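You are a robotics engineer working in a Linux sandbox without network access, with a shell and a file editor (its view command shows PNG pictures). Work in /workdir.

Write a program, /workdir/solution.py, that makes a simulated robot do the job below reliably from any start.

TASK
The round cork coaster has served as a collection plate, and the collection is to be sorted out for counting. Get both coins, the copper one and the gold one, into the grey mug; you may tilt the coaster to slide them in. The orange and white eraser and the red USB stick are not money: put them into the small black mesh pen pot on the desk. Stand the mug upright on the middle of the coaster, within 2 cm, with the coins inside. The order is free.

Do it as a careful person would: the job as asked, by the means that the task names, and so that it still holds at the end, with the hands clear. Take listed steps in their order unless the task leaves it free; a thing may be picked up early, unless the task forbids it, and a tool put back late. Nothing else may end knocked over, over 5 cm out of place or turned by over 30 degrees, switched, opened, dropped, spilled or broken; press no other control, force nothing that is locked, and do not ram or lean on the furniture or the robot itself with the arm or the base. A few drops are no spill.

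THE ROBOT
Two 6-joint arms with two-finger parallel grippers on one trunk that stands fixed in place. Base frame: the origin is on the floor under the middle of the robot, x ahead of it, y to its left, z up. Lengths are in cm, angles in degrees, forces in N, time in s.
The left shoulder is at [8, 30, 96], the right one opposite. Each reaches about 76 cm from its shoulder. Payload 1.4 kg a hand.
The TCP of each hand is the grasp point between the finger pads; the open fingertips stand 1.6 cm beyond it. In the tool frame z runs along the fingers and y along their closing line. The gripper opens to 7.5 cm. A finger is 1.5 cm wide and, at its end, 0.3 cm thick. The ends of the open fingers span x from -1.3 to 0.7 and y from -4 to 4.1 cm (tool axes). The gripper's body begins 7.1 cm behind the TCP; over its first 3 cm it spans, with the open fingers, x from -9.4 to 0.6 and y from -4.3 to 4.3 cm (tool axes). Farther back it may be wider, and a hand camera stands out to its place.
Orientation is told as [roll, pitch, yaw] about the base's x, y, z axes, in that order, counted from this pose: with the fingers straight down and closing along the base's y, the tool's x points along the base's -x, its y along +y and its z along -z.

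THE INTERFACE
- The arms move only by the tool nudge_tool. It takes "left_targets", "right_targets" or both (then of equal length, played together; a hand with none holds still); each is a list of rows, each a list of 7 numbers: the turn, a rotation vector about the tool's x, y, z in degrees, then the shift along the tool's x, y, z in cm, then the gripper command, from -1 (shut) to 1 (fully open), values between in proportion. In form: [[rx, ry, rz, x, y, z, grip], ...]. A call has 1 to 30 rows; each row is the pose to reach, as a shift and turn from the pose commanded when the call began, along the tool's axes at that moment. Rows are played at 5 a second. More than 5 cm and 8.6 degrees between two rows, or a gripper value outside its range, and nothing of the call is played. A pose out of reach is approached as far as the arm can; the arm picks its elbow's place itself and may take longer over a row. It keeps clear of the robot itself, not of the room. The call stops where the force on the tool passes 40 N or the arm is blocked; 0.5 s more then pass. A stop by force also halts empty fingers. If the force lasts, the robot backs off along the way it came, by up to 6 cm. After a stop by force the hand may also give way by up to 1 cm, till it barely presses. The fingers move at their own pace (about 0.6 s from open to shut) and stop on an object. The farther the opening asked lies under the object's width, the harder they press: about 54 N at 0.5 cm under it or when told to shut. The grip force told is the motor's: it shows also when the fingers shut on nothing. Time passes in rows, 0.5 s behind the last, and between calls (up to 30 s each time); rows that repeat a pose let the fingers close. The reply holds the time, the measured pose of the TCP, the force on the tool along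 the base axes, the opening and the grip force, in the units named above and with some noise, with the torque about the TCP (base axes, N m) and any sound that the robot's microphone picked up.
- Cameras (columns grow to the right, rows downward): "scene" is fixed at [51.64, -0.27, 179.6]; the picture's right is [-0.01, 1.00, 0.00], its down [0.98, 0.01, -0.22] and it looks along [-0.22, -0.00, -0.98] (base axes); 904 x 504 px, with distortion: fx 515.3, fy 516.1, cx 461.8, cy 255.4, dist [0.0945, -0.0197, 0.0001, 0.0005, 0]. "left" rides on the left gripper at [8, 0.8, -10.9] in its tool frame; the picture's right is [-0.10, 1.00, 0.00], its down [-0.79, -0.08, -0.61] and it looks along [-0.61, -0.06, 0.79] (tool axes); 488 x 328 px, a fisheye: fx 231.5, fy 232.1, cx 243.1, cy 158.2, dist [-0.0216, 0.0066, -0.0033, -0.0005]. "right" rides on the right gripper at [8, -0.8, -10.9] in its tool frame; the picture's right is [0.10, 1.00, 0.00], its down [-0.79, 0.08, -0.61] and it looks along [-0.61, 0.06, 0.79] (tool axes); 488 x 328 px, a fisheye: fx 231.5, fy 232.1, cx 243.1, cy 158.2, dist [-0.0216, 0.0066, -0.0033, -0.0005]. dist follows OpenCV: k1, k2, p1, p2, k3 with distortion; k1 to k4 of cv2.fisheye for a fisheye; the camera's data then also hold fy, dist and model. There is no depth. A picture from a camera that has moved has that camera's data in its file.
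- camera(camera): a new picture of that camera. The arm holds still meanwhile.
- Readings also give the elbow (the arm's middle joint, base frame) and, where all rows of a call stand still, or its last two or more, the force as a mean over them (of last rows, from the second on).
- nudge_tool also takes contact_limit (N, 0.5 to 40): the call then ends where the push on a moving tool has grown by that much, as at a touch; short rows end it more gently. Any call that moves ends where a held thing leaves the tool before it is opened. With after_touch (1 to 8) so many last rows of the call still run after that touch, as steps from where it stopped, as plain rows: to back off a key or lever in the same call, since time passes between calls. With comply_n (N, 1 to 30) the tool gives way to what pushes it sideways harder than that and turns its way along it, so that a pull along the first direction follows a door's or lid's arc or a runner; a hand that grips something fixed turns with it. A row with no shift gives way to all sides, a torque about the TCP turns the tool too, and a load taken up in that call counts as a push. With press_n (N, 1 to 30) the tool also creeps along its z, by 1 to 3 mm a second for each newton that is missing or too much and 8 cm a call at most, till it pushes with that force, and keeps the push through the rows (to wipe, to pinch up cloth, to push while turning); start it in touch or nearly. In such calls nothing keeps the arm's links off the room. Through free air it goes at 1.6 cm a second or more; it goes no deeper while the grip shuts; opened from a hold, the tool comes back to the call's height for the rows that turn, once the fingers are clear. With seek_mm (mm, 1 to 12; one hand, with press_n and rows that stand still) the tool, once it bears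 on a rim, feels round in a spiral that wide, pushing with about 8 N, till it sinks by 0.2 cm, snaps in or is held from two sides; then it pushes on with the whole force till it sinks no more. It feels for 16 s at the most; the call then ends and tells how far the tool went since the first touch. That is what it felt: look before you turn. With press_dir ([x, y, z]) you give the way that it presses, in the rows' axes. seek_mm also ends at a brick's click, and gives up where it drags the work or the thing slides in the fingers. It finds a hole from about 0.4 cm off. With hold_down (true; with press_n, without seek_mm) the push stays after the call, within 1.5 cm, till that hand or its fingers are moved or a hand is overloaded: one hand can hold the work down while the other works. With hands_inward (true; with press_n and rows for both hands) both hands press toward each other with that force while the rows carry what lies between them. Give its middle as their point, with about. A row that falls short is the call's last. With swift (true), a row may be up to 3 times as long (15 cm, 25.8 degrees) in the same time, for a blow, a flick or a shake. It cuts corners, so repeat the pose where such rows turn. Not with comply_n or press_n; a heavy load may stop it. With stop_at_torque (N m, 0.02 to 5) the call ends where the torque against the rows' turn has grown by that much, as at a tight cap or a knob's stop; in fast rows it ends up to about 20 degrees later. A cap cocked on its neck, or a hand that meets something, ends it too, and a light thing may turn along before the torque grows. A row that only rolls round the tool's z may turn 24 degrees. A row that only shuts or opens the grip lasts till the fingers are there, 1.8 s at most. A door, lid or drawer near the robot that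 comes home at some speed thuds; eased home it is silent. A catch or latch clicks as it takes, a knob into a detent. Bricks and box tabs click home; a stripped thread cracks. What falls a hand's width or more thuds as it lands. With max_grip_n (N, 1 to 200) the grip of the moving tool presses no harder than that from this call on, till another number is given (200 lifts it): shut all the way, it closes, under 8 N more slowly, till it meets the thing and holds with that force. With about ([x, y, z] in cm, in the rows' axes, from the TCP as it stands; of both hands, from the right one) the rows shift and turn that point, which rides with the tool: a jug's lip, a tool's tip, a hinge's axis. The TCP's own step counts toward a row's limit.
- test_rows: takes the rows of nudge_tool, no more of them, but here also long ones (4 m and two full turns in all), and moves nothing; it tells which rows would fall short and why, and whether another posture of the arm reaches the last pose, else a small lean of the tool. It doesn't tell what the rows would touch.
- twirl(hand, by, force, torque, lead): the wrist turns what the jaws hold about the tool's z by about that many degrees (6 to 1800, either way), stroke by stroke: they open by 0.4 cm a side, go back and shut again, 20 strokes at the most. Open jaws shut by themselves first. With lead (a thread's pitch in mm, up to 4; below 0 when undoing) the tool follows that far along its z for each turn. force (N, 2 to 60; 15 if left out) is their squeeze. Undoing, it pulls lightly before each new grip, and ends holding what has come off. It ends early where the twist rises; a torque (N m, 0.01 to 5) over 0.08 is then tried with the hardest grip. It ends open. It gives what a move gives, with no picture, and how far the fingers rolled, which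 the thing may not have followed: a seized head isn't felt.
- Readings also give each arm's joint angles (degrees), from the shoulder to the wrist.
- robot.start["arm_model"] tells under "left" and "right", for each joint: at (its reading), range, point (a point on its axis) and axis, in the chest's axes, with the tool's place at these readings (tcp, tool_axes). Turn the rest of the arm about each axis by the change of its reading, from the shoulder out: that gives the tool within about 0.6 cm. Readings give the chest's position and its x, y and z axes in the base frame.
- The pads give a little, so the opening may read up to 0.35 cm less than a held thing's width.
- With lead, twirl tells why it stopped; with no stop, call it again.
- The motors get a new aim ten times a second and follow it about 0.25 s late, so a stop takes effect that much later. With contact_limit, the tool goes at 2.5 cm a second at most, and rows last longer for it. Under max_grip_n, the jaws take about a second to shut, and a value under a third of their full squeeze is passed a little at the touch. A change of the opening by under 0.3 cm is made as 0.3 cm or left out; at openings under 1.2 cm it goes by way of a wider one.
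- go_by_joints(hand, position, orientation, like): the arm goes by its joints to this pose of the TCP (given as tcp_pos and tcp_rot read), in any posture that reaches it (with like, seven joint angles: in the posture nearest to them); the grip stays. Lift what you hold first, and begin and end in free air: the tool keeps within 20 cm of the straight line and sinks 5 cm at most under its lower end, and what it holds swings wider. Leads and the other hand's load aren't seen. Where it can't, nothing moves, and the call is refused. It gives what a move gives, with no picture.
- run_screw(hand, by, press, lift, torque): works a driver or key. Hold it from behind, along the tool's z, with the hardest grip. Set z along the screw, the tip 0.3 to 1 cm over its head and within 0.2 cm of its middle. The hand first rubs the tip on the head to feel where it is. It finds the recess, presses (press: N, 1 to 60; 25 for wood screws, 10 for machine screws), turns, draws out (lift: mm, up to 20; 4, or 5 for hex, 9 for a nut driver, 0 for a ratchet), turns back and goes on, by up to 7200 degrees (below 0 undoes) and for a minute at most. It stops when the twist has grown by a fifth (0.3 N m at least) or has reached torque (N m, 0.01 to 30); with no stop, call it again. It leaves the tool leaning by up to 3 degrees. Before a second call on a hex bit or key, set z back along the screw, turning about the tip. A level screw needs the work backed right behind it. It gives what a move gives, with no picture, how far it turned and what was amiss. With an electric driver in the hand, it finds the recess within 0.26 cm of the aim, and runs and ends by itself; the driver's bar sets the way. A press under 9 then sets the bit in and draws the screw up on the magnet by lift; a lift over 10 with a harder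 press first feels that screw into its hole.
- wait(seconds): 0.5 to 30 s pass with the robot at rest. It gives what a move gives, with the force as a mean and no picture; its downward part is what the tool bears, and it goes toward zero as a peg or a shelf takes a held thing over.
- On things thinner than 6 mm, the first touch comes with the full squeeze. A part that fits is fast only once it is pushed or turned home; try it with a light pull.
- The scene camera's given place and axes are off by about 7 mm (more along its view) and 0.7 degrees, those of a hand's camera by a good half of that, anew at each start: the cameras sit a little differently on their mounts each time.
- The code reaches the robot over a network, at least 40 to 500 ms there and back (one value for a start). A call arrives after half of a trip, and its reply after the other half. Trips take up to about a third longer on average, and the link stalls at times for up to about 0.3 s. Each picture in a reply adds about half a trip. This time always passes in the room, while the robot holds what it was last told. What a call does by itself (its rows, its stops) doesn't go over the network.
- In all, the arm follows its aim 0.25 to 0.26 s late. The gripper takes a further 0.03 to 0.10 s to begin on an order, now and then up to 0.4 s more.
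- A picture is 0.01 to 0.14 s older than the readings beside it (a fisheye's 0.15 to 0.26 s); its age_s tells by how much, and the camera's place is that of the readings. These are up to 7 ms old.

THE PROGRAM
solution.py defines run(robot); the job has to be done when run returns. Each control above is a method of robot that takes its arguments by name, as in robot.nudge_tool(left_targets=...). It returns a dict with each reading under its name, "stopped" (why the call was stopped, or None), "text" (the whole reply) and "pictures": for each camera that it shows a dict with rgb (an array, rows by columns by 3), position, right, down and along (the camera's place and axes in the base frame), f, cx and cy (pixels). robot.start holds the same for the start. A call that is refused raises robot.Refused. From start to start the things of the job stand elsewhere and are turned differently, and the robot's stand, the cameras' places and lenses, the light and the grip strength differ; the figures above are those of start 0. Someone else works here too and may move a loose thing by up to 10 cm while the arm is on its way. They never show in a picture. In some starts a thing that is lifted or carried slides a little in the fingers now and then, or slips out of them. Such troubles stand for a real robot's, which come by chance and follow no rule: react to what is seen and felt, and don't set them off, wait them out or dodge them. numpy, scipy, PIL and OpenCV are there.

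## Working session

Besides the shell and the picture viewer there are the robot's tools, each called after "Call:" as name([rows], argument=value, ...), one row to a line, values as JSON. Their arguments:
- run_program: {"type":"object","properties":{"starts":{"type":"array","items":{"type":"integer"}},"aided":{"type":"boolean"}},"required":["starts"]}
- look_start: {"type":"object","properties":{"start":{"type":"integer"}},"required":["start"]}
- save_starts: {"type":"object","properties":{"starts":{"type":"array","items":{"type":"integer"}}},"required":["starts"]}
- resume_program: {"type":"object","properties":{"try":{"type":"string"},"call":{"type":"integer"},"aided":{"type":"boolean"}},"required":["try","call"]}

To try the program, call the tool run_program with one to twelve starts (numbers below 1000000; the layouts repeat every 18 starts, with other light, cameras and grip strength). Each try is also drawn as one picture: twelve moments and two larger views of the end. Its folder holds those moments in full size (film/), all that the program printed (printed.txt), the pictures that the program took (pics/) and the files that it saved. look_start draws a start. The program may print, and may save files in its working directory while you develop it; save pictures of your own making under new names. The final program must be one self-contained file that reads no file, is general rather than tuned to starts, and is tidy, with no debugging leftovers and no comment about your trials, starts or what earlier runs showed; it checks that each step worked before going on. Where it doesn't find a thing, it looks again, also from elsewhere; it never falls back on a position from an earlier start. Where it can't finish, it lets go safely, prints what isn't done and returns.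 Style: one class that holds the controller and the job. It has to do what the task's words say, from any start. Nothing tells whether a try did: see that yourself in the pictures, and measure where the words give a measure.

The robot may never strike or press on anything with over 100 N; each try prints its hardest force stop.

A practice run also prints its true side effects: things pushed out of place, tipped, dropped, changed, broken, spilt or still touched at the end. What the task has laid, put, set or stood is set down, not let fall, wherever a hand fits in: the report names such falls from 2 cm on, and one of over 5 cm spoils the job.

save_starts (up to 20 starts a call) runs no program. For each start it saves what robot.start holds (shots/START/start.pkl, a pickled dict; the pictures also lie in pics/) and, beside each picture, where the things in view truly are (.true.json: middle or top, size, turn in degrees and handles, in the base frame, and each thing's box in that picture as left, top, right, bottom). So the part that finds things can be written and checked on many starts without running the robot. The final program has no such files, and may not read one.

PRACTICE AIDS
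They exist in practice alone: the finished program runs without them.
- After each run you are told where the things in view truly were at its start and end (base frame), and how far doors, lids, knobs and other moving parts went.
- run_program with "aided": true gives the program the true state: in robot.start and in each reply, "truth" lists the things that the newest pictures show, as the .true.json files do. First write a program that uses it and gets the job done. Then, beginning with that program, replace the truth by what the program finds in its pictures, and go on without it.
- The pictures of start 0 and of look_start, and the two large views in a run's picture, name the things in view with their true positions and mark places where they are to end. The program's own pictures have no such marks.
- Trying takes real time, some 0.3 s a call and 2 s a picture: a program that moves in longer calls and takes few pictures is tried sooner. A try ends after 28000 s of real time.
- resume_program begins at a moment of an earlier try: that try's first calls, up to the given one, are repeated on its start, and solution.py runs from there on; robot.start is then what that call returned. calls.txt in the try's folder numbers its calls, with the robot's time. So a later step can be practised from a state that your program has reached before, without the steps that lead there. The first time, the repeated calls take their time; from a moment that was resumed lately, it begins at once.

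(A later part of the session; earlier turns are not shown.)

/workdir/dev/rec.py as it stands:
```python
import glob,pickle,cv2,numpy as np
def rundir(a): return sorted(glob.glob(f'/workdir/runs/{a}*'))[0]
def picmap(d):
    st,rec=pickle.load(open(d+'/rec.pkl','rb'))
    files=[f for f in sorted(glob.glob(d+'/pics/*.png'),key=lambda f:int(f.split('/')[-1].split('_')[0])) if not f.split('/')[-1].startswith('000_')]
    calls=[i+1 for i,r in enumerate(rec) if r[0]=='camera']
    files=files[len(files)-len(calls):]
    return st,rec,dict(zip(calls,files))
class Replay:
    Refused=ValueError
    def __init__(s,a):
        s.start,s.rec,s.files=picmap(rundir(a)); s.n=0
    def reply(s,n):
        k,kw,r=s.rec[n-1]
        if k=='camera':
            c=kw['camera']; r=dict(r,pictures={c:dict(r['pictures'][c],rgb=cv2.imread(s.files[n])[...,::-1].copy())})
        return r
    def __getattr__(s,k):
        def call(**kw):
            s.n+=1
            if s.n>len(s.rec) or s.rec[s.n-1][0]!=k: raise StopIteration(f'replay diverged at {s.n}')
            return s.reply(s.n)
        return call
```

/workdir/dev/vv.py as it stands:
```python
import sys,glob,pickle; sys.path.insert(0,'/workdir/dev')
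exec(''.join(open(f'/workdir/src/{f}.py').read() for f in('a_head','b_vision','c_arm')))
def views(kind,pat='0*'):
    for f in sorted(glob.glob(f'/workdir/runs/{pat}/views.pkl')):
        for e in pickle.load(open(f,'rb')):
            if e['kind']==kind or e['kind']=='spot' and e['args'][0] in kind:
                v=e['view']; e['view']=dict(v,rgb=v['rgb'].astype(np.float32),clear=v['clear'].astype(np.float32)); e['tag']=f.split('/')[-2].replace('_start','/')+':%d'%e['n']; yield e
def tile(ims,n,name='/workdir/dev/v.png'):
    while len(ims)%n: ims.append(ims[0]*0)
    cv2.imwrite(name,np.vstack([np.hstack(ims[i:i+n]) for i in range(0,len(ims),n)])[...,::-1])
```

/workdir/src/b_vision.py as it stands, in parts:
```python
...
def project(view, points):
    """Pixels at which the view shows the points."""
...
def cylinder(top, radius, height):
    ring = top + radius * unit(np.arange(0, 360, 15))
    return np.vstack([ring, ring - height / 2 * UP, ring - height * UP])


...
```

Call:
run_program(starts=[3,6,12,13,15,16])

```text
start 3: the program ran to its end; ended at 303 s after 226 calls; force stops 0; side effects: none; picture: runs/016_start3/film.png
truly, at the start (base frame, cm): coin middle [25.4, 3.6, 75.7], turned -144.0 degrees; mug middle [41.2, -4.3, 79.7], turned -45.0 degrees; coin middle [22.1, 1.2, 75.7], turned -144.0 degrees; eraser middle [50.6, -7.1, 75.6], turned -142.0 degrees; pen pot middle [61.9, -24.1, 79.9], turned 95.0 degrees; red usb stick middle [45.9, -22.6, 75.4], turned 143.0 degrees; coaster top [24.0, 2.0, 75.6], turned -144.0 degrees; buckle watch strap middle [39.2, 20.6, 75.2], turned to 0.9 degrees (shut -20.0, open 75.0); blue phone middle [29.5, 30.2, 75.4], turned 56.0 degrees; phone charging disc middle [56.0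, 35.5, 88.1], turned to -0.0 degrees (shut 0.0, open 73.0); smart watch middle [43.1, 17.0, 75.5], turned 47.0 degrees; charging stand middle [58.9, 34.6, 81.7], turned -34.0 degrees; long watch strap middle [47.9, 12.5, 75.2], turned to 0.8 degrees (shut -20.0, open 75.0); pen middle [44.8, 9.4, 75.5], turned -43.0 degrees; control key middle [57.0, 14.9, 77.6], slid to -0.0 (shut 0.0, open 0.4); caps lock key middle [60.1, 17.2, 77.7], slid to -0.0 (shut 0.0, open 0.4)
truly, at the end (base frame, cm): mug middle [24.6, 0.7, 80.3], turned -70.0 degrees; coin middle [23.0, 0.7, 76.6], turned -177.0 degrees; eraser middle [62.2, -24.5, 76.5], turned -100.0 degrees; pen pot middle [61.9, -24.1, 79.9], turned 94.0 degrees; red usb stick middle [60.0, -23.9, 75.8], turned 2.0 degrees; coaster top [24.4, 1.7, 75.6], turned -144.0 degrees; buckle watch strap middle [39.2, 20.6, 75.2], turned to 0.9 degrees (shut -20.0, open 75.0); blue phone middle [29.5, 30.2, 75.4], turned 56.0 degrees; phone charging disc middle [56.0, 35.5, 88.1], turned to -0.0 degrees (shut 0.0, open 73.0); smart watch middle [43.1, 17.0, 75.5], turned 47.0 degrees; charging stand middle [58.9, 34.6, 81.7], turned -34.0 degrees; long watch strap middle [47.9, 12.5, 75.2], turned to 0.8 degrees (shut -20.0, open 75.0); pen middle [44.8, 9.4, 75.5], turned -43.0 degrees; control key middle [57.0, 14.9, 77.6], slid to -0.0 (shut 0.0, open 0.4); caps lock key middle [60.1, 17.2, 77.7], slid to -0.0 (shut 0.0, open 0.4); shift key middle [59.1, 15.5, 77.6], slid to -0.0 (shut 0.0, open 0.4)
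truly, parts that move: buckle watch strap turns from -20 (shut) to 75 (open) degrees: 0.9 at the start, 0.9 to 0.9 on the way, 0.9 at the end; phone charging disc turns from 0 (shut) to 73 (open) degrees: -0 at the start, -0 to -0 on the way, -0 at the end; long watch strap turns from -20 (shut) to 75 (open) degrees: 0.8 at the start, 0.8 to 0.8 on the way, 0.8 at the end; control key slides from 0 (shut) to 4 (open) mm: -0 at the start, -0 to -0 on the way, -0 at the end; caps lock key slides from 0 (shut) to 4 (open) mm: -0 at the start, -0 to -0 on the way, -0 at the end; earbud case lid turns from 0 (shut) to 105 (open) degrees: -0 at the start, -0 to -0 on the way, -0 at the end; system key slides from 0 (shut) to 4 (open) mm: -0 at the start, -0 to -0 on the way, -0 at the end; space bar slides from 0 (shut) to 4 (open) mm: -0 at the start, -0 to -0 on the way, -0 at the end
Setback: the mug slipped out of the fingers.
The job is done.
calls 226, clock 303, cpu 12

start 6: the program ran to its end; ended at 245 s after 211 calls; force stops 0; side effects: none; picture: runs/016_start6/film.png
truly, at the start (base frame, cm): coin middle [23.1, 23.1, 75.7], turned -22.0 degrees; mug middle [39.0, -2.5, 79.7], turned -45.0 degrees; coin middle [26.8, 21.6, 75.7], turned -22.0 degrees; eraser middle [56.6, -7.7, 75.6], turned 60.0 degrees; pen pot middle [59.8, -20.0, 79.9], turned -61.0 degrees; red usb stick middle [45.9, -15.6, 75.4], turned 143.0 degrees; coaster top [25.2, 22.8, 75.6], turned -22.0 degrees; buckle watch strap middle [39.2, 27.7, 75.2], turned to 0.9 degrees (shut -20.0, open 75.0); smart watch middle [43.1, 24.0, 75.5], turned 47.0 degrees; blue phone middle [29.5, 37.3, 75.4], turned 56.0 degrees; long watch strap middle [47.9, 19.6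, 75.2], turned to 0.8 degrees (shut -20.0, open 75.0); pen middle [44.8, 16.5, 75.5], turned -43.0 degrees; phone charging disc middle [56.0, 42.6, 88.1], turned to -0.0 degrees (shut 0.0, open 73.0); coaster middle [25.2, 22.8, 75.3], turned -22.0 degrees; control key middle [57.0, 22.0, 77.6], slid to -0.0 (shut 0.0, open 0.4); shift key middle [59.1, 22.6, 77.6], slid to -0.0 (shut 0.0, open 0.4)
truly, at the end (base frame, cm): coin middle [25.1, 25.3, 76.5], turned 48.0 degrees; mug middle [25.6, 21.6, 80.3], turned -69.0 degrees; coin middle [24.9, 23.4, 76.4], turned -40.0 degrees; eraser middle [60.0, -19.9, 76.0], turned 49.0 degrees; pen pot middle [59.8, -20.0, 79.9], turned -61.0 degrees; red usb stick middle [60.4, -19.4, 77.0], turned -147.0 degrees; coaster top [25.0, 22.7, 75.6], turned -22.0 degrees; buckle watch strap middle [39.2, 27.7, 75.2], turned to 0.9 degrees (shut -20.0, open 75.0); smart watch middle [43.1, 24.0, 75.5], turned 47.0 degrees; blue phone middle [29.5, 37.3, 75.4], turned 56.0 degrees; long watch strap middle [47.9, 19.6, 75.2], turned to 0.8 degrees (shut -20.0, open 75.0); pen middle [44.8, 16.5, 75.5], turned -43.0 degrees; coaster middle [25.0, 22.7, 75.3], turned -22.0 degrees; control key middle [57.0, 22.0, 77.6], slid to -0.0 (shut 0.0, open 0.4); shift key middle [59.1, 22.6, 77.6], slid to -0.0 (shut 0.0, open 0.4); caps lock key middle [60.1, 24.2, 77.7], slid to -0.0 (shut 0.0, open 0.4)
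truly, parts that move: buckle watch strap turns from -20 (shut) to 75 (open) degrees: 0.9 at the start, 0.9 to 0.9 on the way, 0.9 at the end; long watch strap turns from -20 (shut) to 75 (open) degrees: 0.8 at the start, 0.8 to 0.8 on the way, 0.8 at the end; phone charging disc turns from 0 (shut) to 73 (open) degrees: -0 at the start, -0 to -0 on the way, -0 at the end; control key slides from 0 (shut) to 4 (open) mm: -0 at the start, -0 to -0 on the way, -0 at the end; shift key slides from 0 (shut) to 4 (open) mm: -0 at the start, -0 to -0 on the way, -0 at the end; earbud case lid turns from 0 (shut) to 105 (open) degrees: -0 at the start, -0 to -0 on the way, -0 at the end; system key slides from 0 (shut) to 4 (open) mm: -0 at the start, -0 to -0 on the way, -0 at the end; alt key slides from 0 (shut) to 4 (open) mm: -0 at the start, -0 to -0 on the way, -0 at the end
The job is done.
calls 211, clock 244, cpu 10

start 12: the program ran to its end; ended at 272 s after 216 calls; force stops 0; side effects: none; picture: runs/016_start12/film.png
truly, at the start (base frame, cm): coin middle [35.2, 5.6, 75.7], turned 141.0 degrees; mug middle [47.6, 0.4, 79.7], turned -45.0 degrees; coin middle [32.1, 8.2, 75.7], turned 141.0 degrees; eraser middle [51.8, -10.2, 75.6], turned 94.0 degrees; pen pot middle [61.4, -14.4, 79.9], turned -51.0 degrees; red usb stick middle [42.4, -12.0, 75.4], turned 143.0 degrees; coaster top [33.4, 6.5, 75.6], turned 141.0 degrees; smart watch middle [39.6, 27.6, 75.5], turned 47.0 degrees; buckle watch strap middle [35.7, 31.2, 75.2], turned to 0.9 degrees (shut -20.0, open 75.0); long watch strap middle [44.3, 23.2, 75.2], turned to 0.8 degrees (shut -20.0, open 75.0); pen middle [41.2, 20.0, 75.5], turned -43.0 degrees; control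 key middle [53.5, 25.5, 77.6], slid to -0.0 (shut 0.0, open 0.4); shift key middle [55.5, 26.1, 77.6], slid to -0.0 (shut 0.0, open 0.4); system key middle [55.1, 23.8, 77.6], slid to -0.0 (shut 0.0, open 0.4); caps lock key middle [56.6, 27.8, 77.7], slid to -0.0 (shut 0.0, open 0.4); phone charging disc middle [52.4, 46.1, 88.1], turned to -0.0 degrees (shut 0.0, open 73.0)
truly, at the end (base frame, cm): coin middle [32.0, 7.2, 76.5], turned 50.0 degrees; mug middle [34.3, 5.2, 80.3], turned -51.0 degrees; coin middle [33.7, 6.3, 76.4], turned 143.0 degrees; eraser middle [61.4, -14.3, 76.0], turned 37.0 degrees; pen pot middle [61.5, -14.3, 79.9], turned -51.0 degrees; red usb stick middle [62.1, -13.1, 77.0], turned -63.0 degrees; coaster top [33.8, 6.3, 75.6], turned 141.0 degrees; smart watch middle [39.6, 27.6, 75.5], turned 47.0 degrees; buckle watch strap middle [35.7, 31.2, 75.2], turned to 0.9 degrees (shut -20.0, open 75.0); long watch strap middle [44.3, 23.2, 75.2], turned to 0.8 degrees (shut -20.0, open 75.0); pen middle [41.2, 20.0, 75.5], turned -43.0 degrees; control key middle [53.5, 25.5, 77.6], slid to -0.0 (shut 0.0, open 0.4); shift key middle [55.5, 26.1, 77.6], slid to -0.0 (shut 0.0, open 0.4); system key middle [55.1, 23.8, 77.6], slid to -0.0 (shut 0.0, open 0.4); caps lock key middle [56.6, 27.8, 77.7], slid to -0.0 (shut 0.0, open 0.4); phone charging disc middle [52.4, 46.1, 88.1], turned to -0.0 degrees (shut 0.0, open 73.0)
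truly, parts that move: buckle watch strap turns from -20 (shut) to 75 (open) degrees: 0.9 at the start, 0.9 to 0.9 on the way, 0.9 at the end; long watch strap turns from -20 (shut) to 75 (open) degrees: 0.8 at the start, 0.8 to 0.8 on the way, 0.8 at the end; control key slides from 0 (shut) to 4 (open) mm: -0 at the start, -0 to -0 on the way, -0 at the end; shift key slides from 0 (shut) to 4 (open) mm: -0 at the start, -0 to -0 on the way, -0 at the end; system key slides from 0 (shut) to 4 (open) mm: -0 at the start, -0 to -0 on the way, -0 at the end; caps lock key slides from 0 (shut) to 4 (open) mm: -0 at the start, -0 to -0 on the way, -0 at the end; phone charging disc turns from 0 (shut) to 73 (open) degrees: -0 at the start, -0 to -0 on the way, -0 at the end; earbud case lid turns from 0 (shut) to 105 (open) degrees: -0 at the start, -0 to -0 on the way, -0 at the end
The job is done.
calls 216, clock 271, cpu 10

start 13: the program ran to its end; ended at 270 s after 231 calls; force stops 0; side effects: none; picture: runs/016_start13/film.png
truly, at the start (base frame, cm): coin middle [27.7, 11.9, 75.7], turned -172.0 degrees; mug middle [36.9, -5.5, 79.7], turned -45.0 degrees; coin middle [23.8, 11.3, 75.7], turned -172.0 degrees; eraser middle [51.9, 0.6, 75.6], turned 110.0 degrees; pen pot middle [61.4, -12.7, 79.9], turned -133.0 degrees; red usb stick middle [45.9, -15.6, 75.4], turned 143.0 degrees; coaster top [25.8, 11.1, 75.6], turned -172.0 degrees; buckle watch strap middle [39.2, 27.7, 75.2], turned to 0.9 degrees (shut -20.0, open 75.0); smart watch middle [43.1, 24.0, 75.5], turned 47.0 degrees; blue phone middle [29.5, 37.3, 75.4], turned 56.0 degrees; long watch strap middle [47.9, 19.6, 75.2], turned to 0.8 degrees (shut -20.0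, open 75.0); pen middle [44.8, 16.5, 75.5], turned -43.0 degrees; phone charging disc middle [56.0, 42.6, 88.1], turned to -0.0 degrees (shut 0.0, open 73.0); control key middle [57.0, 22.0, 77.6], slid to -0.0 (shut 0.0, open 0.4); shift key middle [59.1, 22.6, 77.6], slid to -0.0 (shut 0.0, open 0.4); caps lock key middle [60.1, 24.2, 77.7], slid to -0.0 (shut 0.0, open 0.4)
truly, at the end (base frame, cm): mug middle [26.2, 10.0, 80.3], turned -72.0 degrees; coin middle [25.5, 11.8, 76.6], turned 160.0 degrees; eraser middle [61.8, -12.4, 76.0], turned 170.0 degrees; pen pot middle [61.6, -13.0, 79.9], turned -136.0 degrees; red usb stick middle [60.5, -14.6, 76.5], turned 80.0 degrees; coaster top [25.8, 10.9, 75.6], turned -172.0 degrees; buckle watch strap middle [39.2, 27.7, 75.2], turned to 0.9 degrees (shut -20.0, open 75.0); smart watch middle [43.1, 24.0, 75.5], turned 47.0 degrees; blue phone middle [29.5, 37.3, 75.4], turned 56.0 degrees; long watch strap middle [47.9, 19.6, 75.2], turned to 0.8 degrees (shut -20.0, open 75.0); pen middle [44.8, 16.5, 75.5], turned -43.0 degrees; phone charging disc middle [56.0, 42.6, 88.1], turned to -0.0 degrees (shut 0.0, open 73.0); control key middle [57.0, 22.0, 77.6], slid to -0.0 (shut 0.0, open 0.4); shift key middle [59.1, 22.6, 77.6], slid to -0.0 (shut 0.0, open 0.4); caps lock key middle [60.1, 24.2, 77.7], slid to -0.0 (shut 0.0, open 0.4); system key middle [58.6, 20.2, 77.6], slid to -0.0 (shut 0.0, open 0.4)
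truly, parts that move: buckle watch strap turns from -20 (shut) to 75 (open) degrees: 0.9 at the start, 0.9 to 0.9 on the way, 0.9 at the end; long watch strap turns from -20 (shut) to 75 (open) degrees: 0.8 at the start, 0.8 to 0.8 on the way, 0.8 at the end; phone charging disc turns from 0 (shut) to 73 (open) degrees: -0 at the start, -0 to -0 on the way, -0 at the end; control key slides from 0 (shut) to 4 (open) mm: -0 at the start, -0 to -0 on the way, -0 at the end; shift key slides from 0 (shut) to 4 (open) mm: -0 at the start, -0 to -0 on the way, -0 at the end; caps lock key slides from 0 (shut) to 4 (open) mm: -0 at the start, -0 to -0 on the way, -0 at the end; earbud case lid turns from 0 (shut) to 105 (open) degrees: -0 at the start, -0 to -0 on the way, -0 at the end; alt key slides from 0 (shut) to 4 (open) mm: -0 at the start, -0 to -0 on the way, -0 at the end
Setback: the right hand doesn't see the pen pot.
The job is done.
calls 231, clock 270, cpu 10

start 15: the program ran to its end; ended at 299 s after 251 calls; force stops 0; side effects: none; picture: runs/016_start15/film.png
truly, at the start (base frame, cm): coin middle [26.1, -2.0, 75.7], turned -50.0 degrees; mug middle [39.9, 0.5, 79.7], turned -45.0 degrees; coin middle [28.7, -5.0, 75.7], turned -50.0 degrees; eraser middle [52.0, -6.4, 75.6], turned -89.0 degrees; pen pot middle [53.2, -24.5, 79.9], turned 95.0 degrees; red usb stick middle [42.4, -19.1, 75.4], turned 143.0 degrees; coaster top [27.8, -3.2, 75.6], turned -50.0 degrees; buckle watch strap middle [35.7, 24.1, 75.2], turned to 0.9 degrees (shut -20.0, open 75.0); smart watch middle [39.6, 20.5, 75.5], turned 47.0 degrees; blue phone middle [26.0, 33.7, 75.4], turned 56.0 degrees; long watch strap middle [44.3, 16.1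, 75.2], turned to 0.8 degrees (shut -20.0, open 75.0); control key middle [53.5, 18.5, 77.6], slid to -0.0 (shut 0.0, open 0.4); charging stand middle [55.3, 38.2, 81.7], turned -34.0 degrees; pen middle [41.2, 12.9, 75.5], turned -43.0 degrees; caps lock key middle [56.6, 20.7, 77.7], slid to -0.0 (shut 0.0, open 0.4); shift key middle [55.5, 19.1, 77.6], slid to -0.0 (shut 0.0, open 0.4)
truly, at the end (base frame, cm): coin middle [26.8, -1.6, 76.5], turned 94.0 degrees; mug middle [28.5, -4.6, 80.3], turned -47.0 degrees; coin middle [27.6, -3.1, 76.4], turned -51.0 degrees; eraser middle [53.6, -24.8, 76.0], turned -141.0 degrees; pen pot middle [53.3, -24.5, 79.9], turned 95.0 degrees; red usb stick middle [52.1, -23.1, 75.8], turned -4.0 degrees; coaster top [27.5, -3.1, 75.6], turned -49.0 degrees; phone charging disc middle [52.4, 39.0, 88.1], turned to -0.0 degrees (shut 0.0, open 73.0); buckle watch strap middle [35.7, 24.1, 75.2], turned to 0.9 degrees (shut -20.0, open 75.0); smart watch middle [39.6, 20.5, 75.5], turned 47.0 degrees; blue phone middle [26.0, 33.7, 75.4], turned 56.0 degrees; long watch strap middle [44.3, 16.1, 75.2], turned to 0.8 degrees (shut -20.0, open 75.0); control key middle [53.5, 18.5, 77.6], slid to -0.0 (shut 0.0, open 0.4); charging stand middle [55.3, 38.2, 81.7], turned -34.0 degrees; pen middle [41.2, 12.9, 75.5], turned -43.0 degrees; caps lock key middle [56.6, 20.7, 77.7], slid to -0.0 (shut 0.0, open 0.4)
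truly, parts that move: buckle watch strap turns from -20 (shut) to 75 (open) degrees: 0.9 at the start, 0.9 to 0.9 on the way, 0.9 at the end; long watch strap turns from -20 (shut) to 75 (open) degrees: 0.8 at the start, 0.8 to 0.8 on the way, 0.8 at the end; control key slides from 0 (shut) to 4 (open) mm: -0 at the start, -0 to -0 on the way, -0 at the end; caps lock key slides from 0 (shut) to 4 (open) mm: -0 at the start, -0 to -0 on the way, -0 at the end; shift key slides from 0 (shut) to 4 (open) mm: -0 at the start, -0 to -0 on the way, -0 at the end; phone charging disc turns from 0 (shut) to 73 (open) degrees: -0 at the start, -0 to -0 on the way, -0 at the end; earbud case lid turns from 0 (shut) to 105 (open) degrees: -0 at the start, -0 to -0 on the way, -0 at the end; system key slides from 0 (shut) to 4 (open) mm: -0 at the start, -0 to -0 on the way, -0 at the end
The job is done.
calls 251, clock 299, cpu 12

start 16: the program ran to its end; ended at 231 s after 197 calls; force stops 0; side effects: none; picture: runs/016_start16/film.png
truly, at the start (base frame, cm): coin middle [26.9, 8.5, 75.7], turned 106.0 degrees; mug middle [39.1, -3.6, 79.7], turned -45.0 degrees; coin middle [25.7, 12.3, 75.7], turned 106.0 degrees; eraser middle [54.3, -7.2, 75.6], turned -52.0 degrees; pen pot middle [57.3, -18.8, 79.9], turned -88.0 degrees; red usb stick middle [42.4, -19.1, 75.4], turned 143.0 degrees; coaster top [25.8, 10.3, 75.6], turned 106.0 degrees; buckle watch strap middle [35.7, 24.1, 75.2], turned to 0.9 degrees (shut -20.0, open 75.0); smart watch middle [39.6, 20.5, 75.5], turned 47.0 degrees; blue phone middle [26.0, 33.7, 75.4], turned 56.0 degrees; long watch strap middle [44.3, 16.1, 75.2], turned to 0.8 degrees (shut -20.0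, open 75.0); control key middle [53.5, 18.5, 77.6], slid to -0.0 (shut 0.0, open 0.4); pen middle [41.2, 12.9, 75.5], turned -43.0 degrees; charging stand middle [55.3, 38.2, 81.7], turned -34.0 degrees; shift key middle [55.5, 19.1, 77.6], slid to -0.0 (shut 0.0, open 0.4); caps lock key middle [56.6, 20.7, 77.7], slid to -0.0 (shut 0.0, open 0.4)
truly, at the end (base frame, cm): coin middle [25.6, 10.1, 76.6], turned 39.0 degrees; mug middle [26.5, 8.8, 80.3], turned -70.0 degrees; coin middle [25.9, 10.5, 76.4], turned 73.0 degrees; eraser middle [57.6, -18.6, 76.0], turned 171.0 degrees; pen pot middle [57.4, -18.8, 79.9], turned -88.0 degrees; red usb stick middle [57.2, -20.3, 76.7], turned 81.0 degrees; coaster top [25.7, 10.1, 75.6], turned 107.0 degrees; buckle watch strap middle [35.7, 24.1, 75.2], turned to 0.9 degrees (shut -20.0, open 75.0); phone charging disc middle [52.4, 39.0, 88.1], turned to -0.0 degrees (shut 0.0, open 73.0); smart watch middle [39.6, 20.5, 75.5], turned 47.0 degrees; blue phone middle [26.0, 33.7, 75.4], turned 56.0 degrees; long watch strap middle [44.3, 16.1, 75.2], turned to 0.8 degrees (shut -20.0, open 75.0); control key middle [53.5, 18.5, 77.6], slid to -0.0 (shut 0.0, open 0.4); pen middle [41.2, 12.9, 75.5], turned -43.0 degrees; charging stand middle [55.3, 38.2, 81.7], turned -34.0 degrees; shift key middle [55.5, 19.1, 77.6], slid to -0.0 (shut 0.0, open 0.4)
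truly, parts that move: buckle watch strap turns from -20 (shut) to 75 (open) degrees: 0.9 at the start, 0.9 to 0.9 on the way, 0.9 at the end; long watch strap turns from -20 (shut) to 75 (open) degrees: 0.8 at the start, 0.8 to 0.8 on the way, 0.8 at the end; control key slides from 0 (shut) to 4 (open) mm: -0 at the start, -0 to -0 on the way, -0 at the end; shift key slides from 0 (shut) to 4 (open) mm: -0 at the start, -0 to -0 on the way, -0 at the end; caps lock key slides from 0 (shut) to 4 (open) mm: -0 at the start, -0 to -0 on the way, -0 at the end; phone charging disc turns from 0 (shut) to 73 (open) degrees: -0 at the start, -0 to -0 on the way, -0 at the end; earbud case lid turns from 0 (shut) to 105 (open) degrees: -0 at the start, -0 to -0 on the way, -0 at the end; system key slides from 0 (shut) to 4 (open) mm: -0 at the start, -0 to -0 on the way, -0 at the end
The job is done.
calls 197, clock 230, cpu 10
```

```bash
cd /workdir; n=$(grep '!!!' runs/016_start3/log.txt | sed 's/\[ *\([0-9]*\).*/\1/'); ./lg 016_start3 $((n-9)) $((n+42)) -m | grep -v 'workable\|home_in\|travel\|lower\|notice' | cut -c1-150; grep -h "press_n" runs/016_start1[23]/log.txt | cut -c1-120 | tr -s ' ' | head -16; n=$(grep '!!!' runs/016_start13/log.txt | sed 's/\[ *\([0-9]*\).*/\1/'); ./lg 016_start13 $((n-4)) $((n+6)) -m | cut -c1-150
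```

```text
104 . l 2r {'max_grip_n': 200} -> [39.7,0.7,83.9] [-0.3,-16.2,2.7] w=0.61 F=[-0.8,0.5,2.3]
104 take_up left
105 . l 1r  -> [39.7,0.7,84.0] [-0.3,-16.1,2.6] w=0.61 F=[-2.5,2.3,-1.7]
106 . l 1r  -> [39.1,1.2,84.1] [1.2,-14.7,2.3] w=0.61 F=[-4.3,2.1,-3.5]
107 . l 1r  -> [39.5,0.9,84.8] [0.4,-15.4,2.5] w=0.61 F=[4.8,-5.9,-3.7]
108 . l 1r  -> [39.5,0.9,84.9] [0.6,-15.7,2.6] w=0.59 F=[2.8,-3.0,-3.3]
109 . l 1r  -> [39.6,0.8,85.4] [0.2,-15.9,2.7] w=0.59 F=[-4.2,4.0,-5.8]
110 . l 1r  -> [39.8,0.6,86.2] [-0.2,-16.3,2.8] w=0.59 F=[-2.3,2.4,-6.0]
111 . l 1r  -> [39.7,0.8,87.0] [-0.2,-16.2,2.9] w=0.59 F=[-1.7,1.0,-5.4]
111 carry left [24.5,7.0,86.7] y3/l15/r-0
112 . l 3r  -> [37.9,1.0,88.5] [-2.7,-18.4,3.1] w=0.0 F=[0.2,0.2,-0.5] STOP stopped in row 3 (left hand): the held thing left the tool; the commanded 
112 mind_slip left
113 !!! the mug slipped out of the fingers
113 place_mug
113 survey mug coaster
114 . l 15r  -> [39.9,30.1,90.1] [0.9,0.2,-0.3] w=0.0 F=[1.6,-0.2,-0.9]
115 . l 1r  -> [39.6,29.9,88.7] [0.2,-0.2,-0.8] w=0.0 F=[5.7,-0.5,1.1]
116 <scene> mug: [40.2,3.8,84.5] 320.00 [(mug,0.92)]
116 best_hand f carry the mug to the coaster => left
117 . l 14r  -> [41.0,6.0,91.2] [0.2,-16.2,-37.4] w=3.6 F=[3.8,-2.1,0.5]
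120 <left> mug: [40.2,3.8,84.5] 320.00 sh[1.1,1.4,-0.3] [(mug,1.05),(share,0.93,[0.5,0.1,0.1])]
121 . l 2r  -> [41.0,5.5,86.7] [0.2,-23.1,-37.8] w=3.6 F=[6.4,-4.4,-0.4]
122 . l 1r  -> [40.8,5.6,87.2] [0.3,-23.6,-37.7] w=3.6 F=[8.0,-3.5,0.3]
123 . l 2r  -> [41.0,5.7,86.2] [0.1,-24.7,-37.4] w=3.6 F=[2.9,-3.0,0.7]
124 . l 2r  -> [41.0,5.7,84.8] [0.0,-24.0,-37.4] w=3.6 F=[-1.7,0.5,2.2]
125 . l 1r  -> [40.8,5.7,83.9] [0.2,-23.8,-37.9] w=3.6 F=[-2.0,1.5,0.2]
125 grasp left mug (0.10,1.50) 200 <(72,3)>
126 . l 2r {'max_grip_n': 200} -> [40.9,5.8,83.8] [0.2,-23.8,-37.9] w=0.54 F=[-1.0,0.5,1.7]
126 take_up left
127 . l 1r  -> [40.8,5.8,83.9] [0.3,-23.4,-37.9] w=0.54 F=[-1.6,0.4,-1.8]
128 . l 1r  -> [40.5,6.0,84.0] [0.2,-22.5,-37.8] w=0.54 F=[-1.1,-1.1,-3.7]
129 . l 1r  -> [40.3,6.3,84.1] [0.3,-21.3,-37.8] w=0.54 F=[-1.6,0.9,-5.9]
130 . l 1r  -> [40.7,6.0,84.7] [0.3,-23.0,-38.0] w=0.54 F=[4.4,-2.8,-5.6]
131 . l 1r  -> [40.9,5.8,85.5] [0.4,-24.2,-38.1] w=0.54 F=[0.7,0.6,-5.6]
132 . l 1r  -> [40.9,5.8,86.2] [0.4,-23.9,-38.1] w=0.54 F=[0.0,-0.9,-6.2]
132 carry left [28.1,5.7,86.7] y-63/l23/r0
133 . l 3r  -> [38.5,5.5,86.7] [0.6,-24.2,-42.3] w=0.54 F=[4.0,-1.2,-4.0]
134 . l 3r  -> [35.5,5.2,86.6] [0.6,-24.1,-48.2] w=0.54 F=[-0.3,0.1,-4.7]
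135 . l 3r  -> [32.7,5.1,86.8] [0.7,-23.8,-53.3] w=0.54 F=[3.6,-1.9,-1.9]
136 . l 3r  -> [30.0,4.7,86.9] [0.9,-23.9,-58.1] w=0.54 F=[4.6,-2.7,-3.0]
137 . l 3r  -> [27.1,4.1,86.9] [1.0,-23.7,-63.1] w=0.54 F=[2.4,-2.8,-2.8]
139 <left> coaster: [25.4,2.8,75.6]  sh[1.5,1.2,-0.2] [(coaster,0.83),(share,0.46,[0.2,0.1,0.2])]
140 . l 1r  -> [26.6,4.6,85.8] [0.9,-23.6,-63.4] w=0.54 F=[3.7,-4.0,-2.4]
140 set_down left 3.00
141 . l 9r {'press_n': 4} -> [26.8,4.3,84.6] [1.3,-24.8,-63.7] w=0.54 F=[0.1,0.0,3.8]
142 . l 4r {'press_n': 5} -> [26.9,4.2,84.5] [1.3,-24.9,-63.7] w=0.54 F=[-0.3,1.4,4.6]
142 release left 3.00
143 . l 2r  -> [27.2,3.6,84.6] [1.4,-26.9,-64.0] w=3.54 F=[-1.4,1.2,2.3]
144 . l 4r  -> [27.1,3.9,87.7] [1.0,-26.0,-63.9] w=3.54 F=[-0.7,2.5,-2.2]
144 place_mug
144 survey mug coaster
145 . l 26r  -> [39.6,29.5,90.4] [-0.4,-0.7,-1.6] w=3.54 F=[-3.9,-0.3,-1.0]
146 . l 1r  -> [40.0,29.8,88.9] [0.2,-0.4,-0.6] w=3.54 F=[1.5,0.2,2.5]
147 <scene> mug: [25.1,3.4,85.1] 290.00 [(mug,0.93)]
147 <scene> coaster: [25.6,2.8,75.6]  [(coaster,0.9)]
147 stow eraser
147 survey pen pot
148 <scene> eraser: [51.6,-5.9,75.6] 219.00 [(0.42,[51.6,-5.9])]
148 best_hand f take the eraser to the pen pot => right
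148 take_bar right eraser
149 . r 15r  -> [47.7,-8.3,89.6] [-1.7,-19.2,8.5] w=2.98 F=[2.3,0.3,0.6]
152 <right> eraser: [51.6,-5.9,75.6] 221.00 sh[1.3,1.8,-0.1] [(0.82,[50.9,-5.8])]
153 . r 8r  -> [50.0,-7.6,90.3] [-2.1,-13.6,41.3] w=3.88 F=[-1.9,-0.7,-0.7]
154 . r 2r  -> [50.2,-7.8,89.0] [-2.1,-13.9,41.6] w=3.88 F=[3.0,1.5,2.3]
155 . r 2r  -> [50.0,-8.0,87.1] [-1.3,-11.3,41.4] w=3.88 F=[-5.7,-2.9,-0.8]
[ 35 44] . l 9r {'press_n': 4} -> [32.4,8.1,77.3] [1.1,0.6,-75.0] w=3.7 F=[-0.8,0.2,5.7] 
[ 36 46] . l 4r {'press_n': 5} -> [32.4,8.1,77.3] [1.1,0.6,-75.0] w=3.7 F=[-0.5,0.2,7.0] 
[ 39 49] . l 6r {'press_n': 4, 'max_grip_n': 200} -> [32.4,8.1,77.3] [1.3,0.6,-75.2] w=2.29 F=[1.1,-2.2,7.2] 
[ 71 91] . l 9r {'press_n': 4} -> [35.8,5.6,77.1] [-0.1,-0.6,52.4] w=3.67 F=[-1.6,0.4,4.3] 
[ 72 92] . l 4r {'press_n': 5} -> [35.8,5.5,77.0] [-0.1,-0.4,52.4] w=3.67 F=[0.1,1.6,7.7] 
[ 75 96] . l 6r {'press_n': 4, 'max_grip_n': 200} -> [35.6,5.6,77.0] [0.4,-0.3,52.5] w=2.29 F=[-2.2,2.1,7.7] 
[122 153] . l 9r {'press_n': 4} -> [32.3,10.0,84.4] [1.2,-24.4,10.5] w=0.59 F=[1.0,-0.9,2.8] 
[123 155] . l 4r {'press_n': 5} -> [32.3,10.0,84.4] [1.1,-24.5,10.4] w=0.59 F=[0.0,0.3,4.9] 
[150 189] . r 9r {'press_n': 4} -> [52.0,-9.9,77.4] [-7.3,-7.8,93.2] w=3.91 F=[-0.7,0.1,1.2] 
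[151 190] . r 4r {'press_n': 5} -> [52.1,-9.9,76.8] [-7.4,-7.8,93.2] w=3.91 F=[2.1,1.1,4.8] 
[152 192] . r 4r {'press_n': 5} -> [52.0,-9.9,76.8] [-7.4,-7.8,93.3] w=3.91 F=[0.5,-0.6,6.6] 
[192 242] . r 9r {'press_n': 4} -> [42.2,-11.3,76.7] [2.5,-15.8,55.5] w=3.46 F=[-0.2,-1.8,5.5] 
[193 243] . r 4r {'press_n': 5} -> [42.2,-11.3,76.7] [2.4,-15.8,55.5] w=3.46 F=[-1.5,-1.8,7.3] 
[ 36 35] . l 9r {'press_n': 4} -> [28.2,11.8,77.2] [-1.2,2.0,-9.2] w=3.71 F=[-0.7,0.4,5.0] 
[ 37 37] . l 4r {'press_n': 5} -> [28.2,11.8,77.2] [-1.2,2.0,-9.2] w=3.71 F=[-0.9,0.0,7.2] 
[ 44 44] . l 9r {'press_n': 4} -> [27.5,12.2,77.2] [-1.3,2.0,-9.4] w=3.71 F=[-0.5,0.2,5.7] 
155 . r 3r  -> [52.1,1.8,80.1] [-7.5,-19.4,100.3] w=2.18 F=[0.7,1.0,-1.9]
155 drop_into right pen pot 0.90
155 home_in right f f reach into the pen pot
155 workable {[62.0,-13.8,85.3] right cost=1.14 y77/l50/r0} reach into the pen pot =>
155 travel right [62.0,-13.8,90.0] y77/l50/r0 within=0.90
156 . r 14r  -> [61.8,-12.7,91.3] [-3.4,-54.1,79.6] w=2.18 F=[9.2,0.7,1.9]
157 notice_moves pen pot pen pot mug => ()  [(mug,0.79),(pen pot,0.51)]
159 <right> pen pot: NO  [(pen pot,0.27)]
159 !!! the right hand doesn't see the pen pot
159 home_in right f f reach into the pen pot
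159 workable {[61.7,-13.8,85.3] right cost=1.14 y47/l50/r-0} reach into the pen pot =>
159 travel right [61.7,-13.8,90.0] y47/l50/r-0 within=0.90
160 . r 9r  -> [61.2,-12.1,89.3] [4.9,-52.4,43.0] w=2.18 F=[7.2,1.2,-0.3]
161 . r 1r  -> [61.2,-12.2,90.4] [3.2,-53.4,44.0] w=2.18 F=[3.9,0.3,-1.1]
162 notice_moves pen pot pen pot mug => ()  [(mug,0.82),(pen pot,0.44)]
164 <right> pen pot: [61.8,-13.2,84.8]  sh[-0.8,-1.6,-1.1] [(pen pot,0.42),(share,0.28,[-0.5,0.4,-0.6])]
164 check_load <right>
164 => None  [(0.54,[52.7,0.2]),(0.54,[52.7,0.2]),(0.55,[52.7,0.2])]
164 workable {[61.5,-13.5,85.5] right cost=0.89 y47/l50/r-0} reach into the pen pot =>
165 . r 1r  -> [62.2,-11.8,90.6] [1.3,-55.1,45.7] w=2.18 F=[-2.6,-1.6,0.4]
```

```bash
cd /workdir; python3 dev/cache.py >/dev/null; cat > dev/t2.py <<'E'
from vv import *
ims=[]
for e in views(('mug','pen pot'),sys.argv[1]):
    if e['tag'].split(':')[1] not in sys.argv[2:]: continue
    v=e['view']; im=np.clip(v['rgb']*1.3,0,255).astype(np.uint8).copy(); im[v['clear']<.5]=im[v['clear']<.5]//2+np.uint8([40,0,0])
    n=e['args'][0]; c=e['places'][n]
    for p in project(v,cylinder(c,3.9,9.5)): cv2.circle(im,p.astype(int).tolist(),1,(0,255,0),-1)
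    ims.append(im)
tile(ims,3)
E
grep -n "spot <right> pen pot" runs/016_start13/log.txt | cut -c1-170;  ./lg 016_start13 165 176 -m | cut -c1-150; python3 dev/t2.py 016_start13 159 164 $(grep "spot <right> pen pot" runs/016_start13/log.txt | tail -1 | sed 's/\[ *\([0-9]*\).*/\1/'); grep -h "reach into the pen pot =>" runs/01[2-6]*/log.txt | sed 's/.*workable//' | cut -c1-60 | awk '{print $1,$3,$4}' | tr '\n' ' '
```

```text
283:[159   188]      spot <right> pen pot => False  [(pen pot, 0.27)]
292:[164   193]      spot <right> pen pot => True [61.8,-13.2,84.8]  sh[-0.8,-1.6,-1.1] [(pen pot, 0.42), (share, 0.28, [-0.5, 0.4, -0.6])]
385:[218   256]      spot <right> pen pot => True [62.0,-13.4,84.8]  sh[-0.8,-1.2,-1.0] [(pen pot, 0.56), (share, 0.38, [0.5, 1.6, -0.8])]
165 . r 1r  -> [62.2,-11.8,90.6] [1.3,-55.1,45.7] w=2.18 F=[-2.6,-1.6,0.4]
166 . r 1r  -> [62.6,-11.7,89.1] [2.4,-54.1,44.8] w=2.18 F=[-10.8,-2.0,-0.3]
167 . r 1r  -> [62.4,-11.9,88.6] [3.2,-53.7,44.1] w=2.18 F=[2.4,0.4,1.3]
167 lower right [61.5,-13.5,85.5] y47/l50/r-0 within=0.70
168 . r 2r  -> [62.5,-11.8,88.0] [2.0,-54.5,45.2] w=2.18 F=[0.0,-0.2,1.3]
169 . r 2r  -> [62.4,-11.8,86.7] [2.7,-54.4,44.9] w=2.18 F=[-2.2,-0.9,2.9]
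169 release right 0.90
170 . r 2r  -> [62.3,-11.7,86.5] [2.6,-54.4,45.0] w=3.07 F=[0.2,-0.3,1.6]
171 . r 4r  -> [61.8,-12.0,88.5] [4.1,-53.1,43.6] w=3.07 F=[-4.5,-0.6,-2.7]
172 . r 2r  -> [62.4,-11.8,90.6] [3.2,-53.9,44.5] w=3.07 F=[9.1,0.6,-1.8]
172 stow eraser
172 survey pen pot
172 travel right [39.1,-31.8,87.4] y-0/l-1/r-5 within=1.00
173 . r 23r  -> [40.2,-30.3,89.5] [0.2,-1.5,0.5] w=3.07 F=[5.3,-0.3,0.1]
174 . r 1r  -> [39.4,-30.4,90.8] [-0.1,0.2,0.0] w=3.07 F=[-4.2,0.8,-2.7]
175 . r 2r  -> [40.5,-30.2,89.6] [-0.3,-2.4,-0.4] w=3.07 F=[-0.2,-0.3,1.7]
176 . r 1r  -> [39.9,-30.1,88.3] [-0.6,-0.5,0.0] w=3.07 F=[0.1,-0.3,1.8]
{position=[63.4,-25.7,87.3] cost=1.92 tool=y34/l {position=[63.4,-25.7,87.3] cost=1.92 tool=y34/l {position=[63.3,-26.7,84.3] cost=-0.17 tool=y49/ {position=[63.4,-26.5,84.4] cost=-0.30 tool=y49/ {position=[50.3,-20.9,87.9] cost=1.09 tool=y-3/l {position=[49.0,-21.0,88.2] cost=1.07 tool=y-3/l {position=[49.5,-20.7,84.0] cost=-0.96 tool=y12/ {position=[49.5,-20.7,84.0] cost=-0.96 tool=y12/ {position=[62.7,-29.8,87.3] cost=1.81 tool=y45/l {position=[62.7,-29.8,87.3] cost=1.79 tool=y45/l {position=[62.4,-29.9,84.6] cost=-0.27 tool=y60/ {position=[62.4,-29.9,84.6] cost=-0.22 tool=y60/ {position=[60.6,-23.0,87.3] cost=1.62 tool=y52/l {position=[60.5,-22.8,87.3] cost=1.54 tool=y52/l {position=[60.4,-22.8,87.3] cost=1.53 tool=y52/l {position=[59.2,-24.0,84.0] cost=-0.50 tool=y52/ {position=[59.2,-24.0,84.0] cost=-0.56 tool=y52/ {position=[62.5,-23.6,84.9] cost=0.51 tool=y37/l {position=[61.9,-23.4,84.7] cost=0.48 tool=y37/l {position=[62.6,-22.8,84.5] cost=-0.23 tool=y52/ {position=[62.6,-22.8,84.4] cost=-0.14 tool=y22/ {position=[62.6,-22.8,84.4] cost=-0.41 tool=y22/ {position=[58.5,-9.4,87.8] cost=1.85 tool=y6/l25 {position=[58.5,-9.4,87.8] cost=1.61 tool=y6/l25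 {position=[58.0,-10.2,84.0] cost=-0.50 tool=y51/ {position=[58.0,-10.0,84.0] cost=-0.51 tool=y51/ {position=[60.9,-18.3,87.3] cost=1.56 tool=y-3/l {position=[60.7,-18.3,87.3] cost=1.54 tool=y-3/l {position=[60.2,-19.0,84.2] cost=-0.52 tool=y57/ {position=[60.2,-19.1,84.2] cost=-0.50 tool=y57/ {position=[61.5,-21.6,87.9] cost=1.72 tool=y54/l {position=[61.5,-21.5,88.0] cost=1.66 tool=y54/l {position=[61.6,-20.8,84.2] cost=-0.42 tool=y55/ {position=[61.7,-20.7,84.2] cost=-0.38 tool=y55/ {position=[58.6,-28.7,87.5] cost=1.42 tool=y2/l2 {position=[58.6,-28.7,87.5] cost=1.41 tool=y2/l2 {position=[58.1,-28.7,84.2] cost=-0.68 tool=y47/ {position=[58.1,-28.7,84.2] cost=-0.70 tool=y47/ {position=[60.8,-13.7,85.3] cost=0.52 tool=y62/l {position=[60.5,-13.5,85.4] cost=0.24 tool=y62/l {position=[60.7,-13.3,84.2] cost=-0.36 tool=y47/ {position=[60.5,-13.0,84.2] cost=-0.33 tool=y47/ {position=[62.0,-13.8,85.3] cost=1.14 tool=y77/l {position=[61.7,-13.8,85.3] cost=1.14 tool=y47/l {position=[61.5,-13.5,85.5] cost=0.89 tool=y47/l {position=[61.6,-14.5,84.6] cost=0.25 tool=y47/l {position=[61.3,-14.1,84.2] cost=-0.17 tool=y47/ {position=[52.4,-23.7,84.9] cost=-0.38 tool=y69/ {position=[52.1,-23.5,85.0] cost=-0.41 tool=y69/ {position=[52.9,-23.0,84.1] cost=-0.91 tool=y54/ {position=[52.6,-22.8,84.1] cost=-0.91 tool=y54/ {position=[55.5,-18.9,88.0] cost=1.58 tool=y12/l {position=[55.5,-18.9,88.0] cost=1.26 tool=y12/l {position=[55.4,-19.4,84.0] cost=-0.52 tool=y57/ {position=[55.9,-19.7,84.0] cost=-0.78 tool=y57/ {position=[62.3,-23.0,85.1] cost=0.51 tool=y37/l {position=[62.0,-23.3,84.9] cost=0.49 tool=y37/l {position=[62.8,-22.6,84.5] cost=-0.27 tool=y52/ {position=[63.0,-22.6,84.9] cost=-0.19 tool=y52/ {position=[61.9,-21.4,87.7] cost=1.75 tool=y54/l {position=[61.7,-21.2,87.7] cost=1.71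 tool=y54/l {position=[61.9,-20.6,84.3] cost=-0.37 tool=y55/ {position=[61.8,-20.5,84.6] cost=-0.36 tool=y55/ 
```

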